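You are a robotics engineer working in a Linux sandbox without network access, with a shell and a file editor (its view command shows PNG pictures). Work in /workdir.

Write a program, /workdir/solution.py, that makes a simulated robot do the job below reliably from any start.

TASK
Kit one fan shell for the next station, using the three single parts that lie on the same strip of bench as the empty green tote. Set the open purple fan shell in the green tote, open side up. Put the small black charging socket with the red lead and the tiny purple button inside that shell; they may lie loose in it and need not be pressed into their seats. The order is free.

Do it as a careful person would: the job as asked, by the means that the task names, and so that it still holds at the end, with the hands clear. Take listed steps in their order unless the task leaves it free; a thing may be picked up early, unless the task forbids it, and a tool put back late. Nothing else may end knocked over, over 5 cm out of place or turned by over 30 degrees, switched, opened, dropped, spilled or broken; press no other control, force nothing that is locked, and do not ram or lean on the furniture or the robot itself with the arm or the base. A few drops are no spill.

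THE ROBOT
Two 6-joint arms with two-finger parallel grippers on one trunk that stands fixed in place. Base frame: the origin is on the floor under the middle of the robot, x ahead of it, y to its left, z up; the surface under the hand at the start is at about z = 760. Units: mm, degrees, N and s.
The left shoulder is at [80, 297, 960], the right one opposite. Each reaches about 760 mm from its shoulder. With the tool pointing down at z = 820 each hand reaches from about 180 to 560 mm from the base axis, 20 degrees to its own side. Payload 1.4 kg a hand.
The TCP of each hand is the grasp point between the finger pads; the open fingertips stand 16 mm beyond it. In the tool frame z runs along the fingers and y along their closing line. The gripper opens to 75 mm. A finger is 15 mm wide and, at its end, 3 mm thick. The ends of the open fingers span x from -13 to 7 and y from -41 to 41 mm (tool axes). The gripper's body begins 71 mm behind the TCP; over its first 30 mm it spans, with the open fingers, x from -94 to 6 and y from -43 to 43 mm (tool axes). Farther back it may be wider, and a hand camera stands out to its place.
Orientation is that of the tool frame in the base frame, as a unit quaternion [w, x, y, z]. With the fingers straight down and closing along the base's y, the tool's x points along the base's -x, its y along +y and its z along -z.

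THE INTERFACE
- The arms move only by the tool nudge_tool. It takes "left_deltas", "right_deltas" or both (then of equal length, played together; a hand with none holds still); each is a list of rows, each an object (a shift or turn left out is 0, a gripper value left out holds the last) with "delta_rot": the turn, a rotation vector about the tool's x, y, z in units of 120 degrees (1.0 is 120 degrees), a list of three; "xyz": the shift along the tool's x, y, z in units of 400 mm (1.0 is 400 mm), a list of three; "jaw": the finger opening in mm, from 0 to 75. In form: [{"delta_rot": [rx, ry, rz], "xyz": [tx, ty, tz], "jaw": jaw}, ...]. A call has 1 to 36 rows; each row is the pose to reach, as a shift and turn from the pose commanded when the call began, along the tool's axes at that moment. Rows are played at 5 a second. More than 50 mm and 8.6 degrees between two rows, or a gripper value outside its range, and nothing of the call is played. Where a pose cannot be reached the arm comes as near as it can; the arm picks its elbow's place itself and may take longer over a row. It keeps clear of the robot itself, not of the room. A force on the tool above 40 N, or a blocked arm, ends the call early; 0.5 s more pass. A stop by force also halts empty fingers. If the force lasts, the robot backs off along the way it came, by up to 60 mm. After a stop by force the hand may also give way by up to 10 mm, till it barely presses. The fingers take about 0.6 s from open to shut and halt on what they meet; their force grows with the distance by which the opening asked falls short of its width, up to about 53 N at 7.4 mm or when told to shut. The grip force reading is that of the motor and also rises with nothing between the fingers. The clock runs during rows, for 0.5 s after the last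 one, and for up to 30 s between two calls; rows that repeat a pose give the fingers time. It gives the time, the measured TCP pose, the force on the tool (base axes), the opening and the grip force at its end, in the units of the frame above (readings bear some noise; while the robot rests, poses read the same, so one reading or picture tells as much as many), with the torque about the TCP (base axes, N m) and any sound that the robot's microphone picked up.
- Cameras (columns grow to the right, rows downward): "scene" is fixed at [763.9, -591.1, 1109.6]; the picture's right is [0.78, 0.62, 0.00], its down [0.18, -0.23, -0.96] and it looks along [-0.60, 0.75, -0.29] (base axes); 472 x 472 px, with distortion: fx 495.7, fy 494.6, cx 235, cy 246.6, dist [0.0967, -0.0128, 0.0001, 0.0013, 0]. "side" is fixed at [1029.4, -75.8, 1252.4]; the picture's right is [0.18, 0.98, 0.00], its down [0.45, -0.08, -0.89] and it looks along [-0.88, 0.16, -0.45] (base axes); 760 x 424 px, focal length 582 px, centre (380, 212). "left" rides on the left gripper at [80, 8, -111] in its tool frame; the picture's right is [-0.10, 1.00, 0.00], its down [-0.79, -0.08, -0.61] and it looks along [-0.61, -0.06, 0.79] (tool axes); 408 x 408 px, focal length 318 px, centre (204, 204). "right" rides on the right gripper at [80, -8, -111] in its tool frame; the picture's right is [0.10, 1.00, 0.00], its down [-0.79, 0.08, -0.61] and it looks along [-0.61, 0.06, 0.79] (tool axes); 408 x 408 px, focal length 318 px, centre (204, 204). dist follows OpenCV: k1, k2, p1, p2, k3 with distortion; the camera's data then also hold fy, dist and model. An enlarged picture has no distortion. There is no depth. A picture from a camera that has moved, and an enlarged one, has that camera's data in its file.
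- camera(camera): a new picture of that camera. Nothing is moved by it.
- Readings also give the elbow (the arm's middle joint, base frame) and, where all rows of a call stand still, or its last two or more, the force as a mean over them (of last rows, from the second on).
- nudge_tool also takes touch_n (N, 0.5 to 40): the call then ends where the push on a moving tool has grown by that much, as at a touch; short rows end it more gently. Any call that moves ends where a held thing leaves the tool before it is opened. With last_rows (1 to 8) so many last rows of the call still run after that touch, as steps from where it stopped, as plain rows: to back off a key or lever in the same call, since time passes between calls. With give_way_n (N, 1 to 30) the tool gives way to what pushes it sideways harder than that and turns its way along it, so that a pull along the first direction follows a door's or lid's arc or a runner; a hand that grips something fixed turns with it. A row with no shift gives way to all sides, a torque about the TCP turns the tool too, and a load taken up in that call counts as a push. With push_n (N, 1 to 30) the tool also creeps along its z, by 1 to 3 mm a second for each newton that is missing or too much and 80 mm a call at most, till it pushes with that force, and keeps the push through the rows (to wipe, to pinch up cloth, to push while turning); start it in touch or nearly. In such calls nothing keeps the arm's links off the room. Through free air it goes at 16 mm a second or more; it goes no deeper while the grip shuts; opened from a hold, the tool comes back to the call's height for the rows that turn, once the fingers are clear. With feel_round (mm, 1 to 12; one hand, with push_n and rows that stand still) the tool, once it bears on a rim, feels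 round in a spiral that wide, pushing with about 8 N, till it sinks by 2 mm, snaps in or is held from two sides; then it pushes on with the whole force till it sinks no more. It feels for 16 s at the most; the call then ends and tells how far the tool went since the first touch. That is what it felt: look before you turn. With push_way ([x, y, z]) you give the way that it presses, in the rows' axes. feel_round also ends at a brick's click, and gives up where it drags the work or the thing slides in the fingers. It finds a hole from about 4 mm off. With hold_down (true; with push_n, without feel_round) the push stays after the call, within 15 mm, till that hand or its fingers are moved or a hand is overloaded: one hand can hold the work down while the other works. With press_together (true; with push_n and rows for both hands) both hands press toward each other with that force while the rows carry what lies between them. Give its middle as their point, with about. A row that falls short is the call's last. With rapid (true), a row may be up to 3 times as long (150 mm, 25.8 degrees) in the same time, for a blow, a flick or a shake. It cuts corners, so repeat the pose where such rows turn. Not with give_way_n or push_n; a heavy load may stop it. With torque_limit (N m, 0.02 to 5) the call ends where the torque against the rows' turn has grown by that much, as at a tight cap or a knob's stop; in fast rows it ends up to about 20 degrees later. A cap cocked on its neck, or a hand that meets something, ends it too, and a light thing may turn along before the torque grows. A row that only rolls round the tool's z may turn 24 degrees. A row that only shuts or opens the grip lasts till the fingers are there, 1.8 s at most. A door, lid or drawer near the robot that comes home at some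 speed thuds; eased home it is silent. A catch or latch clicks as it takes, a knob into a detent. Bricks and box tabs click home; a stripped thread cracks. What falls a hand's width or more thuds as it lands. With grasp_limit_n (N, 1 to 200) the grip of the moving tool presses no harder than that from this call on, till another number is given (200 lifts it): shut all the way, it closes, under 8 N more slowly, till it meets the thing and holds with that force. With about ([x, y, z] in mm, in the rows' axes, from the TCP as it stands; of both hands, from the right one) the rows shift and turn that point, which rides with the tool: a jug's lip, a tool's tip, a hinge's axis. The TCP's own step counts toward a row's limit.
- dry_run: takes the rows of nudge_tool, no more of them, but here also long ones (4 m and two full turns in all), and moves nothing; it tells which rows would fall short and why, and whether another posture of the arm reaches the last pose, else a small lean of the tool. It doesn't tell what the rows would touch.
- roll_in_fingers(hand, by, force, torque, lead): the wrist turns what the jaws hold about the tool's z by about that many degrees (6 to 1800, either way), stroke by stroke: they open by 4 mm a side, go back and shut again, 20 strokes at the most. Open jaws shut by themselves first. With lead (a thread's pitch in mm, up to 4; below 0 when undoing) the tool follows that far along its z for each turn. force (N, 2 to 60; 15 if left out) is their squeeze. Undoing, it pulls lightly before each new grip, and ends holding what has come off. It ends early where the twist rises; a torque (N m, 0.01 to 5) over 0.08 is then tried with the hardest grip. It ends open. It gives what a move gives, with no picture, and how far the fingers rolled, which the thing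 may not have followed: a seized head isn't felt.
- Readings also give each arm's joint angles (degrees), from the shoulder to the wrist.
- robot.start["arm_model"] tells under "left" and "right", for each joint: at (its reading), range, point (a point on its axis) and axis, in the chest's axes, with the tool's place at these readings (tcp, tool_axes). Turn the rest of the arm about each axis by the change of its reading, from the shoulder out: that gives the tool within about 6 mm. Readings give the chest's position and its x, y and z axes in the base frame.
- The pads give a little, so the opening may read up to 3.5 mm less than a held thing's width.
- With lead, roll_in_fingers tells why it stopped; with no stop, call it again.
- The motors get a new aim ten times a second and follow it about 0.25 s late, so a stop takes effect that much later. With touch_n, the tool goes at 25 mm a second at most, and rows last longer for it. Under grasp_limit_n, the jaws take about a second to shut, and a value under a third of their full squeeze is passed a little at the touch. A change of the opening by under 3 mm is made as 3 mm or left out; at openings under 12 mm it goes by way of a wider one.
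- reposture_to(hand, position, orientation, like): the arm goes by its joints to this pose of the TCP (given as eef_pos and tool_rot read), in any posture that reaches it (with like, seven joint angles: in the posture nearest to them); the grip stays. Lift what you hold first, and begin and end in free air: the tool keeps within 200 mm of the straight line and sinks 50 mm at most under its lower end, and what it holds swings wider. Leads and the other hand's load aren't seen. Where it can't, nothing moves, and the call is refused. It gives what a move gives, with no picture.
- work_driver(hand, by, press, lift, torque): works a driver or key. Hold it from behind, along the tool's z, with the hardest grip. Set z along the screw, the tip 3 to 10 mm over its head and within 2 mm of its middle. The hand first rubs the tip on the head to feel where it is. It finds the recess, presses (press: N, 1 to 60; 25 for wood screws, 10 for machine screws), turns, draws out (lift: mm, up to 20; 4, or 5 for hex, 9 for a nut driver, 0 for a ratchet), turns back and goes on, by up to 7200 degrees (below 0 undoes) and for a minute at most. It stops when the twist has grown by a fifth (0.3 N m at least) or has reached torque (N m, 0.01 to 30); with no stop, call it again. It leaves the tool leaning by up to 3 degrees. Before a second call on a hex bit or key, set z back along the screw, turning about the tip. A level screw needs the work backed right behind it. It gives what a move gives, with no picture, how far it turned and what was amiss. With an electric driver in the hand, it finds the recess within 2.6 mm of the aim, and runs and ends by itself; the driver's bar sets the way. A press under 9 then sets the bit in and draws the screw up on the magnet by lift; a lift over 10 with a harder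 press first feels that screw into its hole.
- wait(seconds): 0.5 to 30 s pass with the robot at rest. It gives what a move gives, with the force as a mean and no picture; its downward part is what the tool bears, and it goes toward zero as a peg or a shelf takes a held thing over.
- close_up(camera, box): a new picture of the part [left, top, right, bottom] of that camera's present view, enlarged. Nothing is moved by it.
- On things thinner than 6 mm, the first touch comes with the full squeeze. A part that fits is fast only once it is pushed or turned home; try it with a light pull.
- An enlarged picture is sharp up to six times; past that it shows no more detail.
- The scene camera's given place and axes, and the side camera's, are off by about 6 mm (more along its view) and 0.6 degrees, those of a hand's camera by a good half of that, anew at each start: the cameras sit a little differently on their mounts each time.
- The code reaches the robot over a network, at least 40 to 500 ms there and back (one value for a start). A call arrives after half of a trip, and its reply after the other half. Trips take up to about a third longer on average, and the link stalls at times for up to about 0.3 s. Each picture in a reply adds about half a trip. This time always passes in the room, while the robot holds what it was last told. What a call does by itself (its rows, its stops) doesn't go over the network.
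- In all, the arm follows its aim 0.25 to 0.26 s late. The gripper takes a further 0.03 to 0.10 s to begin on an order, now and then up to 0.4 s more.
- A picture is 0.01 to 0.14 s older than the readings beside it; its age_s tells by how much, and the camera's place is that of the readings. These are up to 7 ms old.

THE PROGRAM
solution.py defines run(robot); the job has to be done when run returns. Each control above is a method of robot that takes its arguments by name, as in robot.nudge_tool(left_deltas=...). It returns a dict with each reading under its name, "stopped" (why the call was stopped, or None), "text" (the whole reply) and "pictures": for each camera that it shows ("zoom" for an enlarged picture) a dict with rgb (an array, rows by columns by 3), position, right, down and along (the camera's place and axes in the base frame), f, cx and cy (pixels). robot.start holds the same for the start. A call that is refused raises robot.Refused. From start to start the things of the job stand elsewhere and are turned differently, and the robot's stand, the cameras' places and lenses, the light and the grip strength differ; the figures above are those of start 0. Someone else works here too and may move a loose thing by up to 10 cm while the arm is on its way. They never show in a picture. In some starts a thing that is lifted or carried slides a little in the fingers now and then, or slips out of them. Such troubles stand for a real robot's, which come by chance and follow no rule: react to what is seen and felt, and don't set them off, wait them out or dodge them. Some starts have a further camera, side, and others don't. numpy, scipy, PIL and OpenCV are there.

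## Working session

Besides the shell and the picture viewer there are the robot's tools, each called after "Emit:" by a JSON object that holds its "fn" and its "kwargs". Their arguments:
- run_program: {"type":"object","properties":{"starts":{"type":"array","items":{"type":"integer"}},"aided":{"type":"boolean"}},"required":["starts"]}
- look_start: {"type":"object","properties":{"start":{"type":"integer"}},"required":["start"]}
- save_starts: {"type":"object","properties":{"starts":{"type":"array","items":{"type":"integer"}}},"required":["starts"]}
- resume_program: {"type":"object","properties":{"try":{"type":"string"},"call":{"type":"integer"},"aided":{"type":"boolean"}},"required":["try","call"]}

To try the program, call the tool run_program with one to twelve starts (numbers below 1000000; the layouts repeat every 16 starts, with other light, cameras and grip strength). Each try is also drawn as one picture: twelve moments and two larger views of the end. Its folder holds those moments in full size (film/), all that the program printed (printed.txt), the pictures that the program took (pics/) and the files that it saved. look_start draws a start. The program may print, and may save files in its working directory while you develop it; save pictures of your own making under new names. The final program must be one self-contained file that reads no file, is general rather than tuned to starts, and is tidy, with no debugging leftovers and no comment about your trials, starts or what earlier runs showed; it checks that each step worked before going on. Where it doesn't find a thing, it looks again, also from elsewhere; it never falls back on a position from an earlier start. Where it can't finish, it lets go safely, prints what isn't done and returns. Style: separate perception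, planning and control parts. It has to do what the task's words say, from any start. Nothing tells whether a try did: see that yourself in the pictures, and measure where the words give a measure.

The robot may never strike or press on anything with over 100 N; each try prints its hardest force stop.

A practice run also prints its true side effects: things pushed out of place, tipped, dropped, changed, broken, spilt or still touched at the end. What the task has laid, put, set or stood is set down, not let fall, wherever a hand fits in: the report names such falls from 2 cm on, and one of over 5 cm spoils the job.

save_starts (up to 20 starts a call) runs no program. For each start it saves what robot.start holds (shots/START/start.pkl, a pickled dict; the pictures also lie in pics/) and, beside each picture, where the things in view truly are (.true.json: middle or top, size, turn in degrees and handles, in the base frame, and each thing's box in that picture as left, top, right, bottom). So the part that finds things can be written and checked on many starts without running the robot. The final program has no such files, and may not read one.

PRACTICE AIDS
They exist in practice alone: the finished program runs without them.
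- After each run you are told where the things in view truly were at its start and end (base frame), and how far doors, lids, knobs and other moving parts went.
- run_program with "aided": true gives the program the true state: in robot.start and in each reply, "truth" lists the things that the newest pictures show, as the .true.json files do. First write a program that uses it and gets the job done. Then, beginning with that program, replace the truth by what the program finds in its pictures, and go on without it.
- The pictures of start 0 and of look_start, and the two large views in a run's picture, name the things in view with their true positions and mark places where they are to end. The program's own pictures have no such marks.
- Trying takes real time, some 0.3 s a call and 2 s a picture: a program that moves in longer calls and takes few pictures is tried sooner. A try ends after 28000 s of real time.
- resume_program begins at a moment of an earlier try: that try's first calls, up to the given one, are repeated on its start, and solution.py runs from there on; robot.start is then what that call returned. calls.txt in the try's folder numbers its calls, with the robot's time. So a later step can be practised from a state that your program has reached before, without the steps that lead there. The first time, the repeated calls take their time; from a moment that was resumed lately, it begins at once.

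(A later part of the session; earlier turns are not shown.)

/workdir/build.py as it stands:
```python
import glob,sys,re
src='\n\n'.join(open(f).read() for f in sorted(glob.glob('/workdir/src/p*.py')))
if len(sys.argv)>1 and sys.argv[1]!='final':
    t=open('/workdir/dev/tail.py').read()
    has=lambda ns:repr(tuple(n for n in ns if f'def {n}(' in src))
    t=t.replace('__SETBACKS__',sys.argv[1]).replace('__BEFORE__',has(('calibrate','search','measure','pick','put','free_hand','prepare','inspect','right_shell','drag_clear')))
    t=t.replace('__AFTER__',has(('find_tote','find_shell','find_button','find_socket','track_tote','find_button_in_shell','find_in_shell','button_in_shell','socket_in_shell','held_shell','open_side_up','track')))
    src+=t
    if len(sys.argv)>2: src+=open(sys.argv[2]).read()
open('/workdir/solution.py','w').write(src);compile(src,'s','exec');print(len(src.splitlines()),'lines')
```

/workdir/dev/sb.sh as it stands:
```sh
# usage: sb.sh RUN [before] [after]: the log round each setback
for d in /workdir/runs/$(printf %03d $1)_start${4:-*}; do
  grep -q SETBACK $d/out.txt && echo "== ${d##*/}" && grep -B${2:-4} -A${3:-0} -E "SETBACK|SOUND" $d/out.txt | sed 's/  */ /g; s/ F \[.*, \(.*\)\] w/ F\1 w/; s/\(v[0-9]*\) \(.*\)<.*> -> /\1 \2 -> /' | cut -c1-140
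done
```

```bash
cd /workdir && cat src/p3_planning.py
```

```text
# ======================================================================================================
# Planning
# ======================================================================================================

TRAVEL_Z = BENCH_Z + TOTE_SIZE[2] + 22  # the hand and its load cross the bench above this
STRAIGHT_LIFT = 35.0  # this last stretch over a part is gone without a turn
PINCH = np.array([-0.5, 0.0, TIP_Z - 3])  # where the fingers take hold, in the tool frame
CAMERA = np.array([80.0, 0.0, -111.0])
LEANS, SKEWS = range(-30, 36, 5), (-12, -8, -4, 0, 4, 8, 12)


@dataclass(frozen=True)
class Handling:
    """How a part may be gripped."""
    width: float  # between the fingers
    opening: float  # on the way down
    release: float  # by how much the fingers open to let it go
    hang: float  # how far it may reach below the fingertips, once it has slid
    heights: tuple  # of the fingertips over its underside
    places: tuple  # along its x
    yaws: tuple  # of the hand; at 0 the fingers close along the part's y
    tilts: tuple  # at which it may be set down


HANDLING = {SHELL: Handling(44, 57, 12, 22, (7, 13), (-17, -5, 7), (0, 180), (0,)),
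            BUTTON: Handling(10, 26, 6, 3, (0,), (0,), tuple(range(0, 360, 30)), (-20, -10, 0, 10, 20)),
            SOCKET: Handling(12, 27, 6, 4, (0,), (1.5,), (0, 180), (-15, -5, 0, 5, 15, 25))}


def pointing(angles, point):
    """Tool poses that have this point of the tool at the origin, for rows of yaw, lean and skew.

    A lean turns the hand about the fingers' closing line, a skew tilts that line.
    """
    yaw, lean, skew = np.atleast_2d(angles).T
    tools = np.tile(np.eye(4), (len(yaw), 1, 1))
    tools[:, :3, :3] = Rotation.from_euler("ZXY", np.column_stack([yaw, skew, 180 - lean]), degrees=True).as_matrix()
    return tools @ shift(*-point)


def lowest_tip(tools, jaw):
    return carry(tools, finger_section(0, jaw, 1) + finger_section(0, jaw, -1))[..., 2].min(axis=-1)


def grip_tools(grips, jaw):
    """The tool's poses in a part's frame. A grip is a row of place, height, yaw, lean and skew."""
    grips = np.atleast_2d(grips)
    tools = pointing(grips[:, 2:], PINCH)
    tools[:, 0, 3] += grips[:, 0]
    tools[:, 2, 3] += grips[:, 1] - lowest_tip(tools, jaw)
    return tools


def hand_points(jaw):
    """Points round the camera, between the fingertips and all over the fingers' outside, in the tool frame."""
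    points = [CAMERA + combinations((-25, 0, 25), (-32, 0, 32), (14,)),
              combinations((-4, 4), np.arange(-jaw / 2, jaw / 2, 2.5), (TIP_Z,))]
    for height, sign in itertools.product([*range(0, 28, 3), *range(28, 87, 6)], (1, -1)):
        corners = finger_section(height, jaw, sign)
        points += [corners[:2], np.linspace(*corners[2:], 2 + height // 14)]
    return np.vstack(points)


def clearance(poses, points, obstacles):
    """For each pose of a body, how near its points come to the obstacles: pairs of a pose and its boxes."""
    least = np.full(len(poses), 99.0)
    for pose, boxes in obstacles:
        local = np.moveaxis(carry(inverse(pose) @ poses, points), -1, 0).astype(np.float32, order="C")
        for low, high in boxes.astype(np.float32)[..., None, None]:
            beyond = np.maximum(np.maximum(low - local, local - high), 0)
            least = np.minimum(least, np.sqrt((beyond ** 2).sum(axis=0).min(axis=1)))
    return least


def work_costs(kinematics, tools, jaw, obstacles):
    """How ill each tool pose suits: near a wall, near the wrist's stop, with no view. Infinite if impossible."""
    costs = np.full(tools.shape[:-2], np.inf)
    joints, possible = kinematics.solve(tools)
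    bearing = np.radians(kinematics.bearing(place_of(tools[possible])))
    farther = shift(z=STRAIGHT_LIFT) @ tools[possible]
    farther[:, :2, 3] += 8 * np.column_stack([np.cos(bearing), np.sin(bearing)])
    possible[possible] = kinematics.solve(farther, joints[possible])[1]
    room = clearance(tools[possible], hand_points(jaw), obstacles)
    sight = clearance(tools[possible], np.linspace(PINCH, CAMERA, 30)[3:], obstacles[:1])
    spare_roll = np.minimum(joints - kinematics.lowest, kinematics.highest - joints)[possible][:, 5]
    costs[possible] = np.where(room > 0.5, 0, np.inf) + sum(
        weight * np.maximum(0, 1 - value / wanted) ** 2
        for weight, value, wanted in [(20, room, 10), (14, sight, 10), (10, spare_roll, 20)])
    return costs


def tilt_costs(grips):
    return (grips[:, 3] / 18) ** 2 + (grips[:, 4] / 5) ** 2


def cheapest(costs):
    """The index of the least cost, or None where all are infinite."""
    return np.unravel_index(np.argmin(costs), costs.shape) if np.isfinite(costs).any() else None


def ranked_grips(kinematics, name, pose, obstacles, failed):
    """The possible grips on a part and their costs, the best first; those like failed ones come later."""
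    handling = HANDLING[name]
    grips = combinations(handling.places, handling.heights, handling.yaws, LEANS, SKEWS)
    tools = upright(pose) @ grip_tools(grips, handling.opening)
    costs = work_costs(kinematics, tools, handling.opening, obstacles) + tilt_costs(grips)
    costs += np.sin(np.radians(2 * grips[:, 2])) ** 2 + np.abs(grips[:, 0] - np.mean(handling.places)) / 10
    costs += grips[:, 1] / 3
    for tool in failed:
        distance, angle = difference(tools, tool)
        costs += 4 * np.exp(-(distance / 10) ** 2 - (angle / 15) ** 2)
    order = np.argsort(costs)[:np.isfinite(costs).sum()]
    return grips[order], costs[order]


def places_in_shell(name, pose, contents):
    """Poses for a small part in the shell's frame, and their costs; contents are the poses of what is in it."""
    if name == SOCKET:  # its lead, which curves to one side, is to lie along the floor as well
        aside = 6 * np.linalg.det(pose)
        rows = np.vstack([combinations(range(-36, -21, 2), (aside,)), combinations((0, 2), (180 + aside,))])
        costs = np.where(rows[:, 0] < 0, ((rows[:, 0] + 32) / 6) ** 2, 4.0)
    else:
        rows = combinations(range(-34, 11, 4), range(0, 360, 30))
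        costs = np.abs(rows[:, 0] + 2) / 6
    poses = np.array([flat_pose(x, 0, SHELL_FLOOR, yaw) for x, yaw in rows])
    for other in contents:
        costs += np.maximum(0, 18 - np.linalg.norm(place_of(poses - other)[:, :2], axis=1))
    return poses, costs


def places_in_tote(tote, all_kinematics):
    """Poses for the shell in the tote's frame; those cost least where both hands can reach into it."""
    poses = np.array([flat_pose(x, y, TOTE_FLOOR, yaw)
                      for x, y, yaw in combinations(range(-60, 61, 20), range(-48, 49, 16), range(0, 180, 15))])
    room = clearance(poses, rounded_rectangle(*SHELL_SIZE[:2], 1, 10), [(np.eye(4), TOTE_WALLS)])
    inside = [lies_within(rounded, np.eye(4), TOTE_SIZE, TOTE_WALL + 12)
              for rounded in carry(poses, rounded_rectangle(*SHELL_SIZE[:2], 1, 0))]
    poses, costs = poses[inside], 8 * np.maximum(0, 1 - room[inside] / 30) ** 2
    grips = combinations((0,), (SHELL_FLOOR,), (0, 180), (0, 10, 20, 30), (0,))
    tools = (tote @ poses)[:, None] @ grip_tools(grips, 16)
    for kinematics in all_kinematics:
        access = work_costs(kinematics, tools, 16, [(tote, TOTE_WALLS)]) + tilt_costs(grips)
        costs += np.minimum(access.min(axis=1), 30)
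    return np.concatenate([poses, poses @ turn(z=180)]), np.tile(costs, 2)


def choose_set_down(kinematics, name, grip, goals, goal_costs, obstacles):
    """For a part held by this grip: the best goal's index, the tool's pose in its frame, and the cost."""
    handling = HANDLING[name]
    grips = combinations(*grip[:3, None], grip[3] + handling.tilts, (-8, -4, 0, 4, 8))
    tools = grip_tools(grips, handling.width)
    costs = work_costs(kinematics, goals[:, None] @ tools, handling.width + 3, obstacles)
    costs += goal_costs[:, None] + tilt_costs(grips) + ((grips[:, 3] - grip[3]) / 7) ** 2
    best = cheapest(costs)
    return best and (best[0], tools[best[1]], costs[best])


def choose_grip(kinematics, name, grips, grip_costs, goals, goal_costs, obstacles):
    """Of the ranked grips, the one that serves best for both picking the part up and setting it down."""
    kinds = np.sort(np.unique(grips[:, 2:4], axis=0, return_index=True)[1])[:20]
    set_downs = [choose_set_down(kinematics, name, grip, goals, goal_costs, obstacles) for grip in grips[kinds]]
    best = cheapest(grip_costs[kinds] + [set_down[2] if set_down else np.inf for set_down in set_downs])
    return best and grips[kinds[best]]


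def viewpoint(kinematics, point, distance, heading, lowest):
    """A tool pose from which the camera sees a point past the fingers, as nearly from above as may be.

    The heading is counted from the arm's own direction to the point; the fingertips stay above lowest.
    """
    sight = np.array([-0.42, 0.0, 0.91])
    rows = combinations(range(-100, 101, 10), range(-25, 46, 7), range(-30, 31, 10), (0, 30, 60))
    tools = shift(*point) @ pointing(rows[:, :3] + (kinematics.bearing(point), 0, 0), CAMERA + distance * sight)
    rays = tools[:, :3, :3] @ sight
    tools[:, :3, 3] -= rows[:, 3:] * rays
    costs = ((rows[:, 0] - heading) / 25) ** 2 + (np.degrees(np.arccos(-0.99 * rays[:, 2])) / 20) ** 2 + rows[:, 3] / 30
    possible = kinematics.solve(tools)[1] & (lowest_tip(tools, JAW_OPEN) > lowest)
    best = cheapest(np.where(possible, costs + (rows[:, 2] / 30) ** 2, np.inf))
    return None if best is None else tools[best]


def joints_for(kinematics, tool):
    """Joint readings for a tool pose. Where the reach demands it, the hand leans outwards about its tips."""
    hinge = flat_pose(*tip_of(tool), kinematics.bearing(tip_of(tool)))
    tools = np.array([hinge @ turn(y=-lean) @ inverse(hinge) @ tool for lean in range(0, 40, 2)])
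    joints, reached = kinematics.solve(tools)
    if reached.any():
        return joints[np.argmax(reached)]
    misses = np.linalg.norm(tip_of(kinematics.true_tool(joints)) - tip_of(tool), axis=1)
    return joints[np.argmax(misses < 2)] if misses.min() < 2 else None


def straight_path(kinematics, start, goal):
    """Joint readings that lead the fingertips along a straight line, in steps that suit one row each."""
    joints = np.linspace(start, goal, 241)
    tools = kinematics.true_tool(joints)
    tips = tip_of(tools)
    tools[:, :3, 3] += np.linspace(tips[0], tips[-1], len(tips)) - tips
    straight, reached = kinematics.solve(tools[1:-1], joints[1:-1])
    if reached.all():
        joints[1:-1] = straight
    tools = kinematics.read_tool(joints)
    distance, angle = difference(tools[1:], tools[:-1])
    effort = np.r_[0, np.cumsum(np.maximum(distance / 32, angle / 6.5) + 1e-6)]
    marks = np.linspace(0, effort[-1], int(effort[-1]) + 2)
    marks = np.r_[marks[1:-1], marks[-2] + marks[1] * np.array([0.45, 0.75, 0.92, 1])]  # it eases in at the end
    return np.column_stack([np.interp(marks, effort, column) for column in joints.T])
```

```bash
cd /workdir && cat src/p4_control.py
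```

```text
# ======================================================================================================
# Control
# ======================================================================================================

FRICTION_LAG = np.array([0.17, 0.7, 0.4, 0.26, 0.32, 0.24])  # how far each joint stops short of its command
GRIP_FORCE = 20.0
MOST_ROWS = 36


class Setback(Exception):
    """A step that didn't work."""


class Arm:
    """Moves one arm by its calibrated kinematics, and takes its pictures."""

    def __init__(self, robot, side):
        self.robot, self.side, self.reading = robot, side, robot.start
        self.kinematics = Kinematics(robot.start, side)
        self.white = white_of(robot.start["pictures"][side]["rgb"])
        self.slack = np.zeros(6)  # the command less the reading, for each joint
        self.start_view = self.view_of(robot.start["pictures"][side])
        self.calibrated = False

    @property
    def joints(self):
        return self.kinematics.joints_in(self.reading)

    @property
    def tool(self):
        return self.kinematics.true_tool(self.joints)

    @property
    def jaw(self):
        return self.reading[f"{self.side}_grip_width"]

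    def view_of(self, picture):
        return View(picture, self.kinematics, self.joints, self.jaw, self.white)

    def look(self):
        picture = self.robot.camera(camera=self.side)["pictures"][self.side]
        self.white = white_of(picture["rgb"], self.white)
        return self.view_of(picture)

    def look_closely(self, point, radius):
        """An enlarged picture of what lies within that radius of a point."""
        frame = copy.copy(self.start_view)
        frame.joints = self.joints
        frame.refresh()
        half = int(min(max(radius * frame.pixels_per_mm(point), frame.size[0] / 12), frame.size[0] / 2))
        column, row = (int(np.clip(at, half, frame.size[0] - half)) for at in frame.project(point))
        reply = self.robot.close_up(camera=self.side, box=[column - half, row - half, column + half, row + half])
        return self.view_of(reply["pictures"]["zoom"])

    def play(self, rows, **options):
        try:
            self.reading = self.robot.nudge_tool(**{f"{self.side}_deltas": rows}, **options)
        except self.robot.Refused as refusal:
            raise Setback(f"a move was refused: {refusal}") from None
        if self.reading["stopped"]:
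            self.slack = np.zeros(6)
            raise Setback(self.reading["stopped"])

    def set_jaw(self, opening):
        self.play([{"jaw": float(min(opening, JAW_OPEN))}] * 2, grasp_limit_n=GRIP_FORCE)

    def command(self, path):
        """Leads the command through these joint angles. Gives what the joints fall short by, beyond friction."""
        poses = self.kinematics.read_tool(np.array([self.joints + self.slack, *path]))
        self.play([{"xyz": (place_of(pose) / 400).tolist(),
                    "delta_rot": (Rotation.from_matrix(pose[:3, :3]).as_rotvec(degrees=True) / 120).tolist()}
                   for pose in inverse(poses[0]) @ poses[1:]])
        self.slack = np.clip(path[-1] - self.joints, -FRICTION_LAG, FRICTION_LAG)
        return path[-1] - self.joints - self.slack

    def glide(self, tool):
        """One straight move, with the command led on by what friction holds each joint back."""
        goal = joints_for(self.kinematics, tool)
        if goal is None:
            raise Setback(f"the {self.side} arm can't reach {np.round(tip_of(tool))}")
        path = straight_path(self.kinematics, self.joints, goal)
        slack, commands = self.slack, []
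        for joints, earlier in zip(path, [self.joints] * 5 + list(path)):
            wanted = np.where(np.abs(joints - earlier) > 0.1, np.sign(joints - earlier) * FRICTION_LAG, slack)
            slack = slack + np.clip(wanted - slack, -FRICTION_LAG, FRICTION_LAG)
            commands.append(joints + slack)
        return sum(self.command(commands[first:first + MOST_ROWS]) for first in range(0, len(commands), MOST_ROWS))

    def miss(self, tool):
        return tip_of(self.tool) - tip_of(tool)

    def move(self, tool, within=8.0):
        """Moves, and corrects till the fingertips are about that near their place; their height counts less."""
        for _ in range(4):
            self.glide(tool)
            if np.linalg.norm(self.miss(tool) * (1, 1, 0.4)) < within:
                break

    def lower(self, tool):
        """Moves down among things, where a hand that stays too high has met something."""
        shortfall = self.glide(tool)
        if self.miss(tool)[2] > 10:
            self.slack = self.slack + shortfall
            raise Setback(f"the {self.side} hand met something on its way down")
        if self.miss(tool)[2] > 3:
            self.glide(tool)

    def touch_down(self, tool):
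        """Steps down at a pose's place till the hand or its load rests, then takes the weight off it again.

        Gives how far above the pose that is.
        """
        step, stalls, pressed = 3.0, 0, []
        while stalls < (2 if self.miss(tool)[2] < 3 else 3):  # friction alone can hold the arm for a step or two
            height = self.miss(tool)[2]
            if height < -20:
                raise Setback(f"the {self.side} hand felt nothing under it")
            pressed.append(self.glide(shift(z=-step) @ (self.tool if stalls else shift(z=height) @ tool)))
            stalls = stalls + 1 if height - self.miss(tool)[2] < 0.4 * step else 0
        self.slack = self.slack + sum(pressed[-stalls - 1:])
        upwards = np.clip(self.kinematics.chain(self.joints)[1][2] / 2, -1, 1)
        self.command([self.joints + 0.4 * upwards * FRICTION_LAG] * 2)
        return self.miss(tool)[2]

    def rise(self, height):
        """Takes the fingertips straight up to that height, the first stretch without any turn."""
        if tip_of(self.tool)[2] < BENCH_Z + STRAIGHT_LIFT:
            self.glide(shift(z=STRAIGHT_LIFT) @ self.tool)
        if tip_of(self.tool)[2] < height - 8:
            self.move(shift(z=height - tip_of(self.tool)[2]) @ self.tool)

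    def travel(self, tool, height):
        """Goes to a pose, or to above it, with the fingertips never under that height."""
        self.rise(height)
        self.move(shift(z=max(0.0, height - tip_of(tool)[2])) @ tool)

    def park(self):
        place = shift(250, 420 * np.sign(self.kinematics.points[0, 1]), BENCH_Z + 200) @ turn(y=180)
        if difference(self.tool, place)[0] > 40:
            self.travel(place, TRAVEL_Z)
```

```bash
cd /workdir && cat src/p5_job.py
```

```text
# ======================================================================================================
# The job
# ======================================================================================================

HOLDERS = {SHELL: TOTE, BUTTON: SHELL, SOCKET: SHELL}  # what each part goes into
FAR, NEAR = 330.0, 235.0  # the camera's distance for searching and for measuring
CLOSE_UPS = {SHELL: ((0, 0, 14), 75), BUTTON: ((0, 0, 3), 30), SOCKET: ((20, 0, 3), 48)}  # middle and radius
CALIBRATION_VIEWS = [(0, 0, 100), (-80, -60, 0), (0, 0, -100), (80, -60, 0)]  # heading; aim beyond, beside the tote
SEARCH_SPOTS = [np.array([430.0, y, BENCH_Z]) for y in (0, 210, -210, 420, -420)]
MOST_SETBACKS = 14


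class Kitting:
    """The steps of the job, and what is known about the things."""

    def __init__(self, robot):
        self.arms = [Arm(robot, side) for side in ("left", "right")]
        self.arm = min(self.arms, key=lambda arm: abs(arm.tool[1, 3]))
        self.poses = {}  # where each thing was seen last
        self.searched = []
        self.failed_grips = []
        self.load = None  # the part in the hand, and the tool's pose where it was gripped
        self.handled = set()
        self.kitted = {}  # the parts in their places, each with its pose in its holder's frame
        self.inspected = True
        for fit in sorted(filter(None, (find_tote(arm.start_view) for arm in self.arms)), key=lambda fit: fit.shown):
            self.poses[TOTE] = fit.pose

    @property
    def missing(self):
        return [name for name in HOLDERS if name not in self.kitted]

    @property
    def travel_height(self):
        return TRAVEL_Z + (HANDLING[self.load[0]].hang if self.load else 0)

    def arms_for(self, point):
        return sorted(self.arms,
                      key=lambda arm: np.linalg.norm(point - arm.kinematics.points[0]) - 40 * (arm is self.arm))

    def use(self, arm):
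        self.arms[1 - self.arms.index(arm)].park()
        self.arm = arm
        if not arm.calibrated:
            self.calibrate()

    # ---- finding things

    def look_at(self, point, distance, heading):
        tool = viewpoint(self.arm.kinematics, point, distance, heading, self.travel_height)
        if tool is None:
            raise Setback(f"the {self.arm.side} hand can't look at {np.round(point)}")
        self.arm.travel(tool, self.travel_height)
        return self.arm.look()

    def middle_of(self, name):
        return carry(self.poses[name], [CLOSE_UPS[name][0]])[0]

    def close_up(self, name):
        return self.arm.look_closely(self.middle_of(name), CLOSE_UPS[name][1])

    def spot(self, name, view):
        """Notes a thing's pose if the picture shows it, and gives the fit."""
        fit = find(view, name, self.poses.get(TOTE))
        if fit:
            self.poses[name] = fit.pose
        return fit

    def spot_new_parts(self, view):
        for name in HOLDERS:
            if name not in self.poses:
                self.spot(name, view)

    def calibrate(self):
        """Calibrates the arm on pictures of the tote."""
        self.search(TOTE)
        kinematics, middle = self.arm.kinematics, place_of(self.poses[TOTE])
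        aim = flat_pose(*middle, kinematics.bearing(middle))
        views = [self.look_at(place_of(aim @ shift(x, y)), FAR + 20, heading) for heading, x, y in CALIBRATION_VIEWS]
        fits = {view: fit for view in views if (fit := find_tote(view))}
        if len(fits) < 3:
            raise Setback("too few pictures show the tote")
        calibrate_camera(kinematics, views)
        self.poses[TOTE] = calibrate_joints(kinematics, list(fits), list(fits.values()))
        if any(track_tote(view, self.poses[TOTE]) is None for view in fits):
            raise Setback("the tote didn't stand still for its pictures")
        self.arm.calibrated = True
        for view in fits:
            self.spot_new_parts(view)

    def lookouts(self, name):
        """Where to look for a thing, and from which heading: at its last place, then all along the strip."""
        def order(spot):
            return (any(np.linalg.norm(spot - earlier) < 130 for earlier in self.searched),
                    abs(spot[1]), self.arms_for(spot)[0] is not self.arm)

        last_place = [place_of(self.poses[name])] if name in self.poses else []
        for spots in (last_place, sorted(SEARCH_SPOTS, key=order)):
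            yield from itertools.product((0, 70, -70), spots)

    def search(self, name):
        for heading, spot in self.lookouts(name):
            if name != TOTE and not self.load:
                self.use(self.arms_for(spot)[0])
            if viewpoint(self.arm.kinematics, spot, FAR, heading, self.travel_height) is None:
                continue
            view = self.look_at(spot, FAR, heading)
            self.searched.append(spot)
            found = self.spot(name, view)
            if self.arm.calibrated:
                self.spot_new_parts(view)
            if found:
                return
        raise Setback(f"the {name} is nowhere to be seen")

    def follow_tote(self, view):
        """Measures the tote again. If it has been moved, it is sought anew and the step at hand ends."""
        old = self.poses[TOTE]
        pose = track_tote(view, old)
        if pose is not None:
            self.poses[TOTE] = pose
            return
        for _ in range(2):  # the second look is aimed at its new place
            self.search(TOTE)
        new = min((self.poses[TOTE] @ turn(z=flip) for flip in (0, 180)), key=lambda pose: difference(pose, old)[1])
        if np.all(np.less(difference(new, old), (15, 6))):
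            self.arm.travel(view.tool, self.travel_height)
            return
        if SHELL in self.kitted:
            self.poses[SHELL] = new @ inverse(old) @ self.poses[SHELL]
        raise Setback("the tote has been moved")

    def follow(self, name):
        """Measures a part again in a close-up. If it has been moved, the step at hand ends."""
        pose = track(self.close_up(name), name, self.poses[name], self.poses[TOTE])
        if pose is None:
            raise Setback(f"the {name} isn't where it was")
        self.poses[name] = pose

    def examine(self, name, heading):
        """Looks at a part from near by. Gives the whole picture, a close-up and the part's fit in that."""
        view = self.look_at(self.middle_of(name), NEAR, heading)
        self.follow_tote(view)
        self.spot(name, view)
        close_up = self.close_up(name)
        return view, close_up, self.spot(name, close_up)

    def measure(self, name):
        """Measures a part from where it shows best, and seeks it if it isn't there."""
        fits = []
        for heading in (0, 0, 50, -50):
            fit = self.examine(name, heading)[2]
            fits = fits + [fit] if fit else []
            if not fit:
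                self.search(name)
            elif fit.shown > 0.85:
                break
        if not fits:
            raise Setback(f"the {name} couldn't be measured")
        self.poses[name] = max(fits, key=lambda fit: fit.shown).pose

    def inspect(self):
        """Looks into the tote and brings the list of kitted parts up to date.

        A small part that was let go inside the shell counts as kitted unless a picture shows it outside.
        """
        seen = {}
        for heading in (0, 60, -60):
            view, close_up, shell = self.examine(SHELL, heading)
            if shell and lies_open_in(shell, self.poses[TOTE]):
                seen[SHELL] = inverse(self.poses[TOTE]) @ shell.pose
                for name in self.handled - seen.keys():
                    fit = find_in_or_near(view, close_up, name, self.poses[TOTE], shell.pose)
                    if fit:
                        self.poses[name], seen[name] = fit.pose, inverse(shell.pose) @ fit.pose
            if seen.keys() >= self.kitted.keys():
                break
        self.kitted = {name: pose for name, pose in (self.kitted | seen).items() if SHELL in seen and (
            name == SHELL or lies_within(place_of(pose), np.eye(4), SHELL_SIZE))}
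        self.inspected = True

    # ---- moving a part

    def obstacles_for(self, name):
        return [(self.poses[TOTE], TOTE_WALLS), (self.poses[SHELL], SHELL_WALLS)][:1 if name == SHELL else 2]

    def goals_for(self, name):
        """A part's possible poses in its holder's frame, and their costs."""
        if name == SHELL:
            return places_in_tote(self.poses[TOTE], [arm.kinematics for arm in self.arms])
        return places_in_shell(name, self.poses[name], [pose for other, pose in self.kitted.items() if other != SHELL])

    def plan_grip(self, name):
        """The nearest arm that can move a part to its place, and its grip."""
        (goals, goal_costs), obstacles = self.goals_for(name), self.obstacles_for(name)
        goals = self.poses[HOLDERS[name]] @ goals
        for arm in self.arms_for(place_of(self.poses[name])):
            grips, costs = ranked_grips(arm.kinematics, name, self.poses[name], obstacles, self.failed_grips)
            grip = choose_grip(arm.kinematics, name, grips, costs, goals, goal_costs, obstacles)
            if grip is not None:
                return arm, grip
        raise Setback(f"no hand can grip the {name}")

    def prepare(self, name):
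        """Measures a part with the arm that is to move it, and gives the grip."""
        if name not in self.poses:
            self.search(name)
        arm = self.arms_for(place_of(self.poses[name]))[0]
        for _ in range(3):
            self.use(arm)
            self.measure(name)
            arm, grip = self.plan_grip(name)
            if arm is self.arm:
                return grip
        raise Setback(f"the arm that can grip the {name} doesn't see it")

    def holds(self, name):
        return 0.35 * HANDLING[name].width < self.arm.jaw < HANDLING[name].width + 5

    def pick(self, name, grip):
        arm, handling = self.arm, HANDLING[name]
        held = grip_tools(grip, handling.opening)[0]

        def over(height):
            return shift(z=height) @ upright(self.poses[name]) @ held

        arm.travel(over(0), TRAVEL_Z)
        self.follow_tote(arm.look())
        self.failed_grips.append(over(0))
        self.follow(name)
        arm.move(over(STRAIGHT_LIFT), 4)
        self.follow(name)
        arm.set_jaw(handling.opening)
        if name == SHELL:
            arm.move(over(SHELL_SIZE[2] + 8 - grip[1]), 2)
            arm.lower(over(0))
            self.follow(name)
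        else:
            for height in (13, 8, 8):
                arm.move(over(height), 2)
                arm.kinematics.base_error[2] -= arm.touch_down(over(0))
                with suppress(Setback):  # the hand's shadow may hide it now
                    self.follow(name)
                if np.all(np.abs(arm.miss(over(0)) @ arm.tool[:3, :2]) < (2, 3.5)):
                    break
        self.load = name, arm.tool
        arm.set_jaw(0)
        if not self.holds(name):
            self.release(handling.opening)
            raise Setback(f"the fingers missed the {name}")
        self.handled.add(name)
        self.inspected = SHELL not in self.kitted

    def put(self, name, grip):
        arm, holder = self.arm, HOLDERS[name]
        goals, costs = self.goals_for(name)
        choice = choose_set_down(arm.kinematics, name, grip, self.poses[holder] @ goals, costs, self.obstacles_for(name))
        if choice is None:
            raise Setback(f"the hand can't reach into the {holder}")
        goal, held = goals[choice[0]], choice[1]

        def over(height):
            return shift(z=height) @ self.poses[holder] @ goal @ held

        arm.travel(over(0), self.travel_height)
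        self.follow_tote(arm.look())
        if holder == SHELL:
            self.follow(SHELL)
        arm.move(over(STRAIGHT_LIFT + 4), 4)
        if holder == SHELL:
            self.follow(SHELL)
            arm.move(over(STRAIGHT_LIFT - 2), 1.5)
        slide = HANDLING[name].hang - grip[1]
        arm.lower(over(slide + 7))
        if arm.touch_down(over(0)) > slide + 10:
            raise Setback(f"the {name} didn't get down to the {holder}'s floor")
        if not self.holds(name):
            raise Setback(f"the {name} has left the fingers")
        self.poses[name], self.kitted[name], self.inspected = self.poses[holder] @ goal, goal, False
        self.release(arm.jaw + HANDLING[name].release)

    def release(self, opening):
        self.arm.set_jaw(opening)
        self.load = None

    def still_loaded(self):
        """Whether the hand still holds its part. One that has slipped out is expected under the hand."""
        if self.load:
            name = self.load[0]
            self.arm.set_jaw(0)
            if self.arm.jaw < 1.5:
                self.poses[name], self.load = shift(*tip_of(self.arm.tool)[:2], BENCH_Z), None
        return bool(self.load)

    def free_hand(self):
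        """Sets what the hand still holds down where it was gripped, then takes the hand up and opens it."""
        arm = self.arm
        if self.still_loaded():
            name, gripped_at = self.load
            if difference(arm.tool, gripped_at)[0] > 10:
                arm.travel(gripped_at, self.travel_height)
            arm.touch_down(gripped_at)
            self.release(arm.jaw + HANDLING[name].release)
        arm.rise(TRAVEL_Z)
        if arm.jaw < JAW_OPEN - 2:
            arm.set_jaw(JAW_OPEN)

    def transfer(self, name):
        """Takes a part to its place. While it stays in the hand, a set-down that fails is tried again."""
        grip = self.prepare(name)
        self.pick(name, grip)
        for attempt in range(3):
            try:
                if attempt and name != SHELL:
                    self.measure(SHELL)
                self.put(name, grip)
                return
            except Setback as setback:
                if attempt == 2 or not self.still_loaded():
                    raise
                print(f"Setback: {setback}")

    # ---- the whole

    def settle(self):
        """Frees the hand and checks the kit, if anything has been done to it."""
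        self.free_hand()
        self.use(self.arm)
        if not self.inspected:
            self.inspect()

    def work(self):
        """Kits the shell first. After three setbacks with one small part, the other has its turn."""
        setbacks = Counter()
        while setbacks.total() < MOST_SETBACKS:
            name = None
            try:
                self.settle()
                if not self.missing:
                    return
                name = min(self.missing, key=lambda part: -1 if part == SHELL else setbacks[part] // 3)
                self.transfer(name)
                self.settle()
                if name in self.missing:
                    raise Setback(f"the {name} doesn't lie as it should in the {HOLDERS[name]}")
            except Setback as setback:
                print(f"Setback: {setback}")
                setbacks[name] += 1

    def withdraw(self):
        for _ in range(3):
            try:
                self.free_hand()
                self.arm.park()
                return
            except Setback as setback:
                print(f"Setback: {setback}")


def run(robot):
    job = Kitting(robot)
    try:
        job.work()
    finally:
        job.withdraw()
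        for name in job.missing:
            print(f"Not done: the {name} isn't in the {HOLDERS[name]}.")
        if not job.missing:
            print("The fan shell is kitted." if job.inspected else "Not done: the last check of the kit.")
```

```bash
cd /workdir && bash dev/sb.sh 16 4 0 54 | cut -c1-220 | head -40; cat dev/tail.py; cat dev/ed.py; python build.py final; awk 'length>120{print FILENAME": "FNR": "length}' solution.py
```

```text
== 016_start54
 56.9 TRUE fan shell ([370.0, 278.0, 774.0], -15.0, 0)
 56.9 g 29 l [419.4 270.3 802. ] miss [ 1.5 -1. -0.1] F1.2 w 75.1
 56.9 find_shell v30  -> Fit(<[386.9, 271.0, 760.0] y-15 t0> m0.27 o0.00 s0.64)
 56.9 track v30 fan shell <[424.8, 269.0, 760.0] y-14 t0>  -> None
 56.9 !! SETBACK 30 the fan shell isn't where it was
--
 209.5 TRUE charging socket ([333.0, -11.0, 806.0], 5.0, 102)
 209.5 g 139 r [325.7 -11.8 805.1] miss [-2.5 -1.6 1.5] F1.1 w 11.3
 209.5 find_shell v140  -> Fit(<[337.8, -9.5, 763.0] y14 t0> m0.48 o0.00 s0.64)
 209.5 track v140 fan shell <[356.3, -5.0, 763.0] y13 t0>  -> None
 209.5 !! SETBACK 140 the fan shell isn't where it was


# ---- development hooks (not part of the final program)
import pickle, time, traceback, functools, sys
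_LOG=[];_OUT=open('out.txt','w');_S={}
MOST_SETBACKS=int(__SETBACKS__)
np.set_printoptions(suppress=True,linewidth=200)
def _p(*a): print(f"{_S.get('clock',0):6.1f}",*a,file=_OUT,flush=True)
def _fmt(x):
    if isinstance(x,Fit): return f"Fit({_fmt(x.pose)} m{x.match:.2f} o{x.overlap:.2f} s{x.shown:.2f})"
    if isinstance(x,np.ndarray): return f"<{place_of(x).round(1).tolist()} y{yaw_of(x):.0f} t{np.degrees(np.arccos(min(1,abs(x[2,2])))):.0f}>" if x.shape==(4,4) else str(x.round(1).tolist()) if x.size<10 else '[..]'
    if isinstance(x,View): return f"v{getattr(x,'n','?')}"
    if isinstance(x,Arm): return x.side
    if isinstance(x,(Kitting,Kinematics)): return ''
    if isinstance(x,float): return f"{x:.2f}"
    if isinstance(x,(list,tuple)): return '('+','.join(map(_fmt,x))+')' if len(x)<6 else '(..)'
    return str(x)
def _trace(owner,name,before=False,args=True):
    f=owner[name] if isinstance(owner,dict) else getattr(owner,name)
    @functools.wraps(f)
    def g(*a,**k):
        s=' '.join(map(_fmt,a)) if args else ''
        if before: _p('>>',name,s)
        r=f(*a,**k)
        if not before: _p('  ',name,s,'->',_fmt(r))
        return r
    if isinstance(owner,dict): owner[name]=g
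    else: setattr(owner,name,g)
class _Proxy:
    def __init__(s,r): s._r=r;s.start=r.start;s.Refused=r.Refused;_S['n']=0
    def __getattr__(s,name):
        def call(**k):
            o=getattr(s._r,name)(**k);_S['n']+=1
            if 'clock' in o: _S['clock']=o['clock']
            if o.get('truth'):
                t=o['truth'];t=t['things'] if isinstance(t,dict) else t
                new={x['name']:(x['centre'],x.get('yaw'),x.get('tilt')) for x in t if x['centre'][0]<720 and x['name'] in('fan shell','passed tote','small button','charging socket')}
                T=_S.setdefault('T',{})
                for n_,v in new.items():
                    if T.get(n_)!=v: _p('        TRUE',n_,v)
                T.update(new)
            if o.get('stopped'): _p('   STOP',_S['n'],o['stopped'])
            for key in o:
                if 'sound' in key or 'heard' in key: _p('   SOUND',key,o[key])
            return o
        return call
_vo=Arm.view_of
def _view_of(s,p):
    v=_vo(s,p);v.n=_S['n'];K=s.kinematics
    _LOG.append(dict(kind='view',n=v.n,side=s.side,pic={k:x for k,x in p.items() if k!='rgb'},joints=v.joints,jaw=v.jaw,white=v.white,err=(K.joint_error.copy(),K.base_error.copy(),K.camera_error.copy()),
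      poses=dict(getattr(_S.get('job'),'poses',{})),done=set(getattr(_S.get('job'),'kitted',())),truth=dict(_S.get('T',{})),stack=[(f.f_code.co_name,f.f_locals.get('name')) for f,_ in traceback.walk_stack(sys._getframe()) if f.f_locals.get('self') is _S.get('job') and 'self' in f.f_locals]))
    return v
Arm.view_of=_view_of
_gl=Arm.glide
def _glide(s,tool,*a,**k):
    q0,s0=s.joints,s.slack.copy()
    try: return _gl(s,tool,*a,**k)
    finally:
        g=s.kinematics.solve(tool)[0]
        _LOG.append(dict(kind='glide',n=_S['n'],side=s.side,q0=q0,s0=s0,goal=g,q1=s.joints,s1=s.slack.copy(),miss=s.miss(tool),caller=sys._getframe(1).f_code.co_name,F=s.reading[s.side+'_contact_force']))
        _p('        g',_S['n'],s.side[0],tip_of(tool).round(1),'miss',s.miss(tool).round(1),'F',s.reading[s.side+'_contact_force'],'w',s.jaw)
Arm.glide=_glide
_ki=Kitting.__init__
def _kinit(s,r): _S['job']=s;_ki(s,r)
Kitting.__init__=_kinit
_si=Setback.__init__
def _sinit(s,*a): _si(s,*a);_p('!! SETBACK',_S['n'],*a)
Setback.__init__=_sinit
for _n in __BEFORE__: _trace(Kitting,_n,True)
for _n in ('touch_down',): _trace(Arm,_n)
_sj=Arm.set_jaw
def _set_jaw(s,*a,**k): _sj(s,*a,**k);_p('   jaw',_S['n'],a[0],'->',s.jaw,s.reading[s.side+'_finger_force'])
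Arm.set_jaw=_set_jaw
for _n in __AFTER__: _trace(globals(),_n)
for _n in ('choose_grip','calibrate_joints'): _trace(globals(),_n,args=False)
_run=run
def run(robot):
    t=time.time();c=time.process_time()
    try: _run(_Proxy(robot))
    except Exception: traceback.print_exc(file=sys.stdout);traceback.print_exc(file=_OUT)
    finally:
        for a in _S['job'].arms: K=a.kinematics;_p('calib',a.side,K.joint_error.round(1),K.base_error.round(1),K.camera_error.round(1))
        _p('END calls',_S['n'],'real',round(time.time()-t),'cpu',round(time.process_time()-c))
        st={k:v for k,v in robot.start.items() if k!='pictures'}
        pickle.dump((st,_LOG),open('log.pkl','wb'));_OUT.close()
def edit(p,*pairs):
    s=open(p).read()
    for a,b in pairs:
        if isinstance(a,tuple):
            i=s.index(a[0]);j=s.index(a[1],i) if a[1] else len(s);s=s[:i]+b+s[j:]
        else:
            assert a in s,a
            s=s.replace(a,b)
    open(p,'w').write(s)
1512 lines
solution.py: 532: 122
solution.py: 709: 122
solution.py: 755: 123
solution.py: 1400: 121
```

Emit:
{"fn": "run_program", "kwargs": {"starts": [56,57,58,59]}}

```text
start 56: the program ran to its end; ended at 272 s after 142 calls; force stops 0; side effects: none; picture: runs/017_start56/film.png
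truly, at the start (base frame, mm): fan shell middle [491.0, 268.0, 774.0], turned 118.0 degrees; passed tote middle [425.0, -5.0, 790.0], turned 10.0 degrees; charging socket middle [491.0, -145.0, 764.0], turned 130.0 degrees; small button middle [374.0, 285.0, 762.0], turned -128.0 degrees; socket lead middle [476.0, -117.0, 763.0], turned to -0.0 degrees (shut 0.0, open 105.0); marker pen middle [415.0, 500.0, 769.0], turned 90.0 degrees; kitchen scale middle [435.0, -300.0, 769.0], turned -90.0 degrees; kitchen scale tare button middle [349.0, -355.0, 779.0], slid to -0.0 (shut 0.0, open 2.0)
truly, at the end (base frame, mm): fan shell middle [386.0, -13.0, 777.0], turned 100.0 degrees; passed tote middle [425.0, -5.0, 790.0], turned 10.0 degrees; charging socket middle [391.0, -36.0, 772.0], turned 102.0 degrees; small button middle [386.0, -18.0, 768.0], turned -171.0 degrees; kitchen scale tare button middle [349.0, -355.0, 779.0], slid to -0.0 (shut 0.0, open 2.0); counting dish middle [370.0, -472.0, 775.0], turned 93.0 degrees; marker pen middle [415.0, 500.0, 769.0], turned 90.0 degrees; kitchen scale middle [435.0, -300.0, 769.0], turned -90.0 degrees; bottom left spares cabinet drawer middle [500.0, -615.0, 783.0], slid to 0.0 (shut 0.0, open 109.0)
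truly, parts that move: socket lead turns from 0 (shut) to 105 (open) degrees: -0 at the start, -0.1 to 34.9 on the way, 34.9 at the end; kitchen scale tare button slides from 0 (shut) to 2 (open) mm: -0 at the start, -0 to -0 on the way, -0 at the end; bottom left spares cabinet drawer slides from 0 (shut) to 109 (open) mm: 0 at the start, 0 to 0 on the way, 0 at the end
The fan shell is kitted.

start 57: the program ran to its end; ended at 295 s after 164 calls; force stops 0; side effects: none; picture: runs/017_start57/film.png
truly, at the start (base frame, mm): fan shell middle [553.0, 334.0, 774.0], turned -82.0 degrees; passed tote middle [430.0, -34.0, 790.0], turned -146.0 degrees; charging socket middle [491.0, -195.0, 764.0], turned 130.0 degrees; small button middle [346.0, 315.0, 762.0], turned 53.0 degrees; marker pen middle [415.0, 450.0, 769.0], turned 90.0 degrees; socket lead middle [476.0, -167.0, 763.0], turned to -0.0 degrees (shut 0.0, open 105.0); kitchen scale middle [435.0, -350.0, 769.0], turned -90.0 degrees; kitchen scale tare button middle [349.0, -405.0, 779.0], slid to -0.0 (shut 0.0, open 2.0)
truly, at the end (base frame, mm): fan shell middle [409.0, -32.0, 777.0], turned 34.0 degrees; passed tote middle [430.0, -34.0, 790.0], turned -146.0 degrees; charging socket middle [391.0, -44.0, 772.0], turned 41.0 degrees; small button middle [402.0, -32.0, 768.0], turned -145.0 degrees; kitchen scale tare button middle [349.0, -405.0, 779.0], slid to -0.0 (shut 0.0, open 2.0); counting dish middle [370.0, -522.0, 775.0], turned 93.0 degrees; marker pen middle [415.0, 450.0, 769.0], turned 90.0 degrees; kitchen scale middle [435.0, -350.0, 769.0], turned -90.0 degrees; bottom left spares cabinet drawer middle [500.0, -665.0, 783.0], slid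 to 0.0 (shut 0.0, open 109.0)
truly, parts that move: socket lead turns from 0 (shut) to 105 (open) degrees: -0 at the start, -0.1 to 38.1 on the way, 38 at the end; kitchen scale tare button slides from 0 (shut) to 2 (open) mm: -0 at the start, -0 to -0 on the way, -0 at the end; bottom left spares cabinet drawer slides from 0 (shut) to 109 (open) mm: 0 at the start, 0 to 0 on the way, 0 at the end
Setback: the fan shell isn't where it was
The fan shell is kitted.

start 58: the program ran to its end; ended at 265 s after 154 calls; force stops 17, the hardest at 40 N; side effects: none; picture: runs/017_start58/film.png
truly, at the start (base frame, mm): fan shell middle [544.0, 314.0, 774.0], turned -125.0 degrees; passed tote middle [395.0, -18.0, 790.0], turned -50.0 degrees; charging socket middle [491.0, -195.0, 764.0], turned 130.0 degrees; small button middle [419.0, 303.0, 762.0], turned -129.0 degrees; marker pen middle [415.0, 450.0, 769.0], turned 90.0 degrees; socket lead middle [476.0, -167.0, 763.0], turned to -0.0 degrees (shut 0.0, open 105.0); kitchen scale middle [435.0, -350.0, 769.0], turned -90.0 degrees; kitchen scale tare button middle [349.0, -405.0, 779.0], slid to -0.0 (shut 0.0, open 2.0)
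truly, at the end (base frame, mm): fan shell middle [430.0, -57.0, 777.0], turned -143.0 degrees; passed tote middle [395.0, -18.0, 790.0], turned -50.0 degrees; charging socket middle [491.0, -195.0, 764.0], turned 130.0 degrees; small button middle [434.0, -50.0, 768.0], turned -52.0 degrees; socket lead middle [476.0, -167.0, 763.0], turned to -0.0 degrees (shut 0.0, open 105.0); kitchen scale tare button middle [349.0, -405.0, 779.0], slid to -0.0 (shut 0.0, open 2.0); counting dish middle [370.0, -522.0, 775.0], turned 93.0 degrees; kitchen scale middle [435.0, -350.0, 769.0], turned -90.0 degrees; bottom left spares cabinet drawer middle [500.0, -665.0, 783.0], slid to 0.0 (shut 0.0, open 109.0)
truly, parts that move: socket lead turns from 0 (shut) to 105 (open) degrees: -0 at the start, -0 to -0 on the way, -0 at the end; kitchen scale tare button slides from 0 (shut) to 2 (open) mm: -0 at the start, -0 to -0 on the way, -0 at the end; bottom left spares cabinet drawer slides from 0 (shut) to 109 (open) mm: 0 at the start, 0 to 0 on the way, 0 at the end
e readings are from after the stop); the commanded pose is now the measured one
Setback: stopped in row 4 (left hand): the force on the tool passed its limit at 40 N (the readings are from after the stop); the commanded pose is now the measured one
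Setback: stopped in row 4 (left hand): the force on the tool passed its limit at 40 N (the readings are from after the stop); the commanded pose is now the measured one
Setback: stopped in row 4 (left hand): the force on the tool passed its limit at 40 N (the readings are from after the stop); the commanded pose is now the measured one
Setback: stopped in row 4 (left hand): the force on the tool passed its limit at 40 N (the readings are from after the stop); the commanded pose is now the measured one
Setback: stopped in row 4 (left hand): the force on the tool passed its limit at 40 N (the readings are from after the stop); the commanded pose is now the measured one
Setback: stopped in row 4 (left hand): the force on the tool passed its limit at 40 N (the readings are from after the stop); the commanded pose is now the measured one
Setback: stopped in row 4 (left hand): the force on the tool passed its limit at 40 N (the readings are from after the stop); the commanded pose is now the measured one
Setback: stopped in row 3 (left hand): the force on the tool passed its limit at 40 N (the readings are from after the stop); the commanded pose is now the measured one
Setback: stopped in row 4 (left hand): the force on the tool passed its limit at 40 N (the readings are from after the stop); the commanded pose is now the measured one
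Setback: stopped in row 4 (left hand): the force on the tool passed its limit at 40 N (the readings are from after the stop); the commanded pose is now the measured one
Setback: stopped in row 4 (left hand): the force on the tool passed its limit at 40 N (the readings are from after the stop); the commanded pose is now the measured one
Setback: stopped in row 4 (left hand): the force on the tool passed its limit at 40 N (the readings are from after the stop); the commanded pose is now the measured one
Setback: stopped in row 4 (left hand): the force on the tool passed its limit at 40 N (the readings are from after the stop); the commanded pose is now the measured one
Setback: stopped in row 4 (left hand): the force on the tool passed its limit at 40 N (the readings are from after the stop); the commanded pose is now the measured one
Not done: the charging socket isn't in the fan shell.

start 59: the program ran to its end; ended at 242 s after 157 calls; force stops 0; side effects: none; picture: runs/017_start59/film.png
truly, at the start (base frame, mm): fan shell middle [496.0, 238.0, 774.0], turned -107.0 degrees; passed tote middle [358.0, -49.0, 790.0], turned -164.0 degrees; charging socket middle [441.0, -196.0, 764.0], turned 130.0 degrees; small button middle [366.0, 155.0, 762.0], turned -166.0 degrees; socket lead middle [426.0, -167.0, 763.0], turned to -0.0 degrees (shut 0.0, open 105.0); marker pen middle [365.0, 450.0, 769.0], turned 90.0 degrees; kitchen scale middle [385.0, -350.0, 769.0], turned -90.0 degrees; kitchen scale tare button middle [299.0, -405.0, 779.0], slid to -0.0 (shut 0.0, open 2.0)
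truly, at the end (base frame, mm): fan shell middle [349.0, -88.0, 777.0], turned 16.0 degrees; passed tote middle [358.0, -49.0, 790.0], turned -164.0 degrees; charging socket middle [321.0, -96.0, 772.0], turned 23.0 degrees; small button middle [334.0, -87.0, 768.0], turned -160.0 degrees; kitchen scale tare button middle [299.0, -405.0, 779.0], slid to -0.0 (shut 0.0, open 2.0); marker pen middle [365.0, 450.0, 769.0], turned 90.0 degrees; counting dish middle [320.0, -522.0, 775.0], turned 93.0 degrees; kitchen scale middle [385.0, -350.0, 769.0], turned -90.0 degrees; bottom left spares cabinet drawer middle [450.0, -666.0, 783.0], slid to 0.0 (shut 0.0, open 109.0); socket lead middle [351.0, -91.0, 769.0], turned to 35.8 degrees (shut 0.0, open 105.0)
truly, parts that move: socket lead turns from 0 (shut) to 105 (open) degrees: -0 at the start, -0.1 to 35.8 on the way, 35.8 at the end; kitchen scale tare button slides from 0 (shut) to 2 (open) mm: -0 at the start, -0 to -0 on the way, -0 at the end; third middle spares cabinet drawer slides from 0 (shut) to 109 (open) mm: 0 at the start, 0 to 0 on the way, 0 at the end; bottom left spares cabinet drawer slides from 0 (shut) to 109 (open) mm: 0 at the start, 0 to 0 on the way, 0 at the end; bottom middle spares cabinet drawer slides from 0 (shut) to 109 (open) mm: 0 at the start, 0 to 0 on the way, 0 at the end
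The fan shell is kitted.
```

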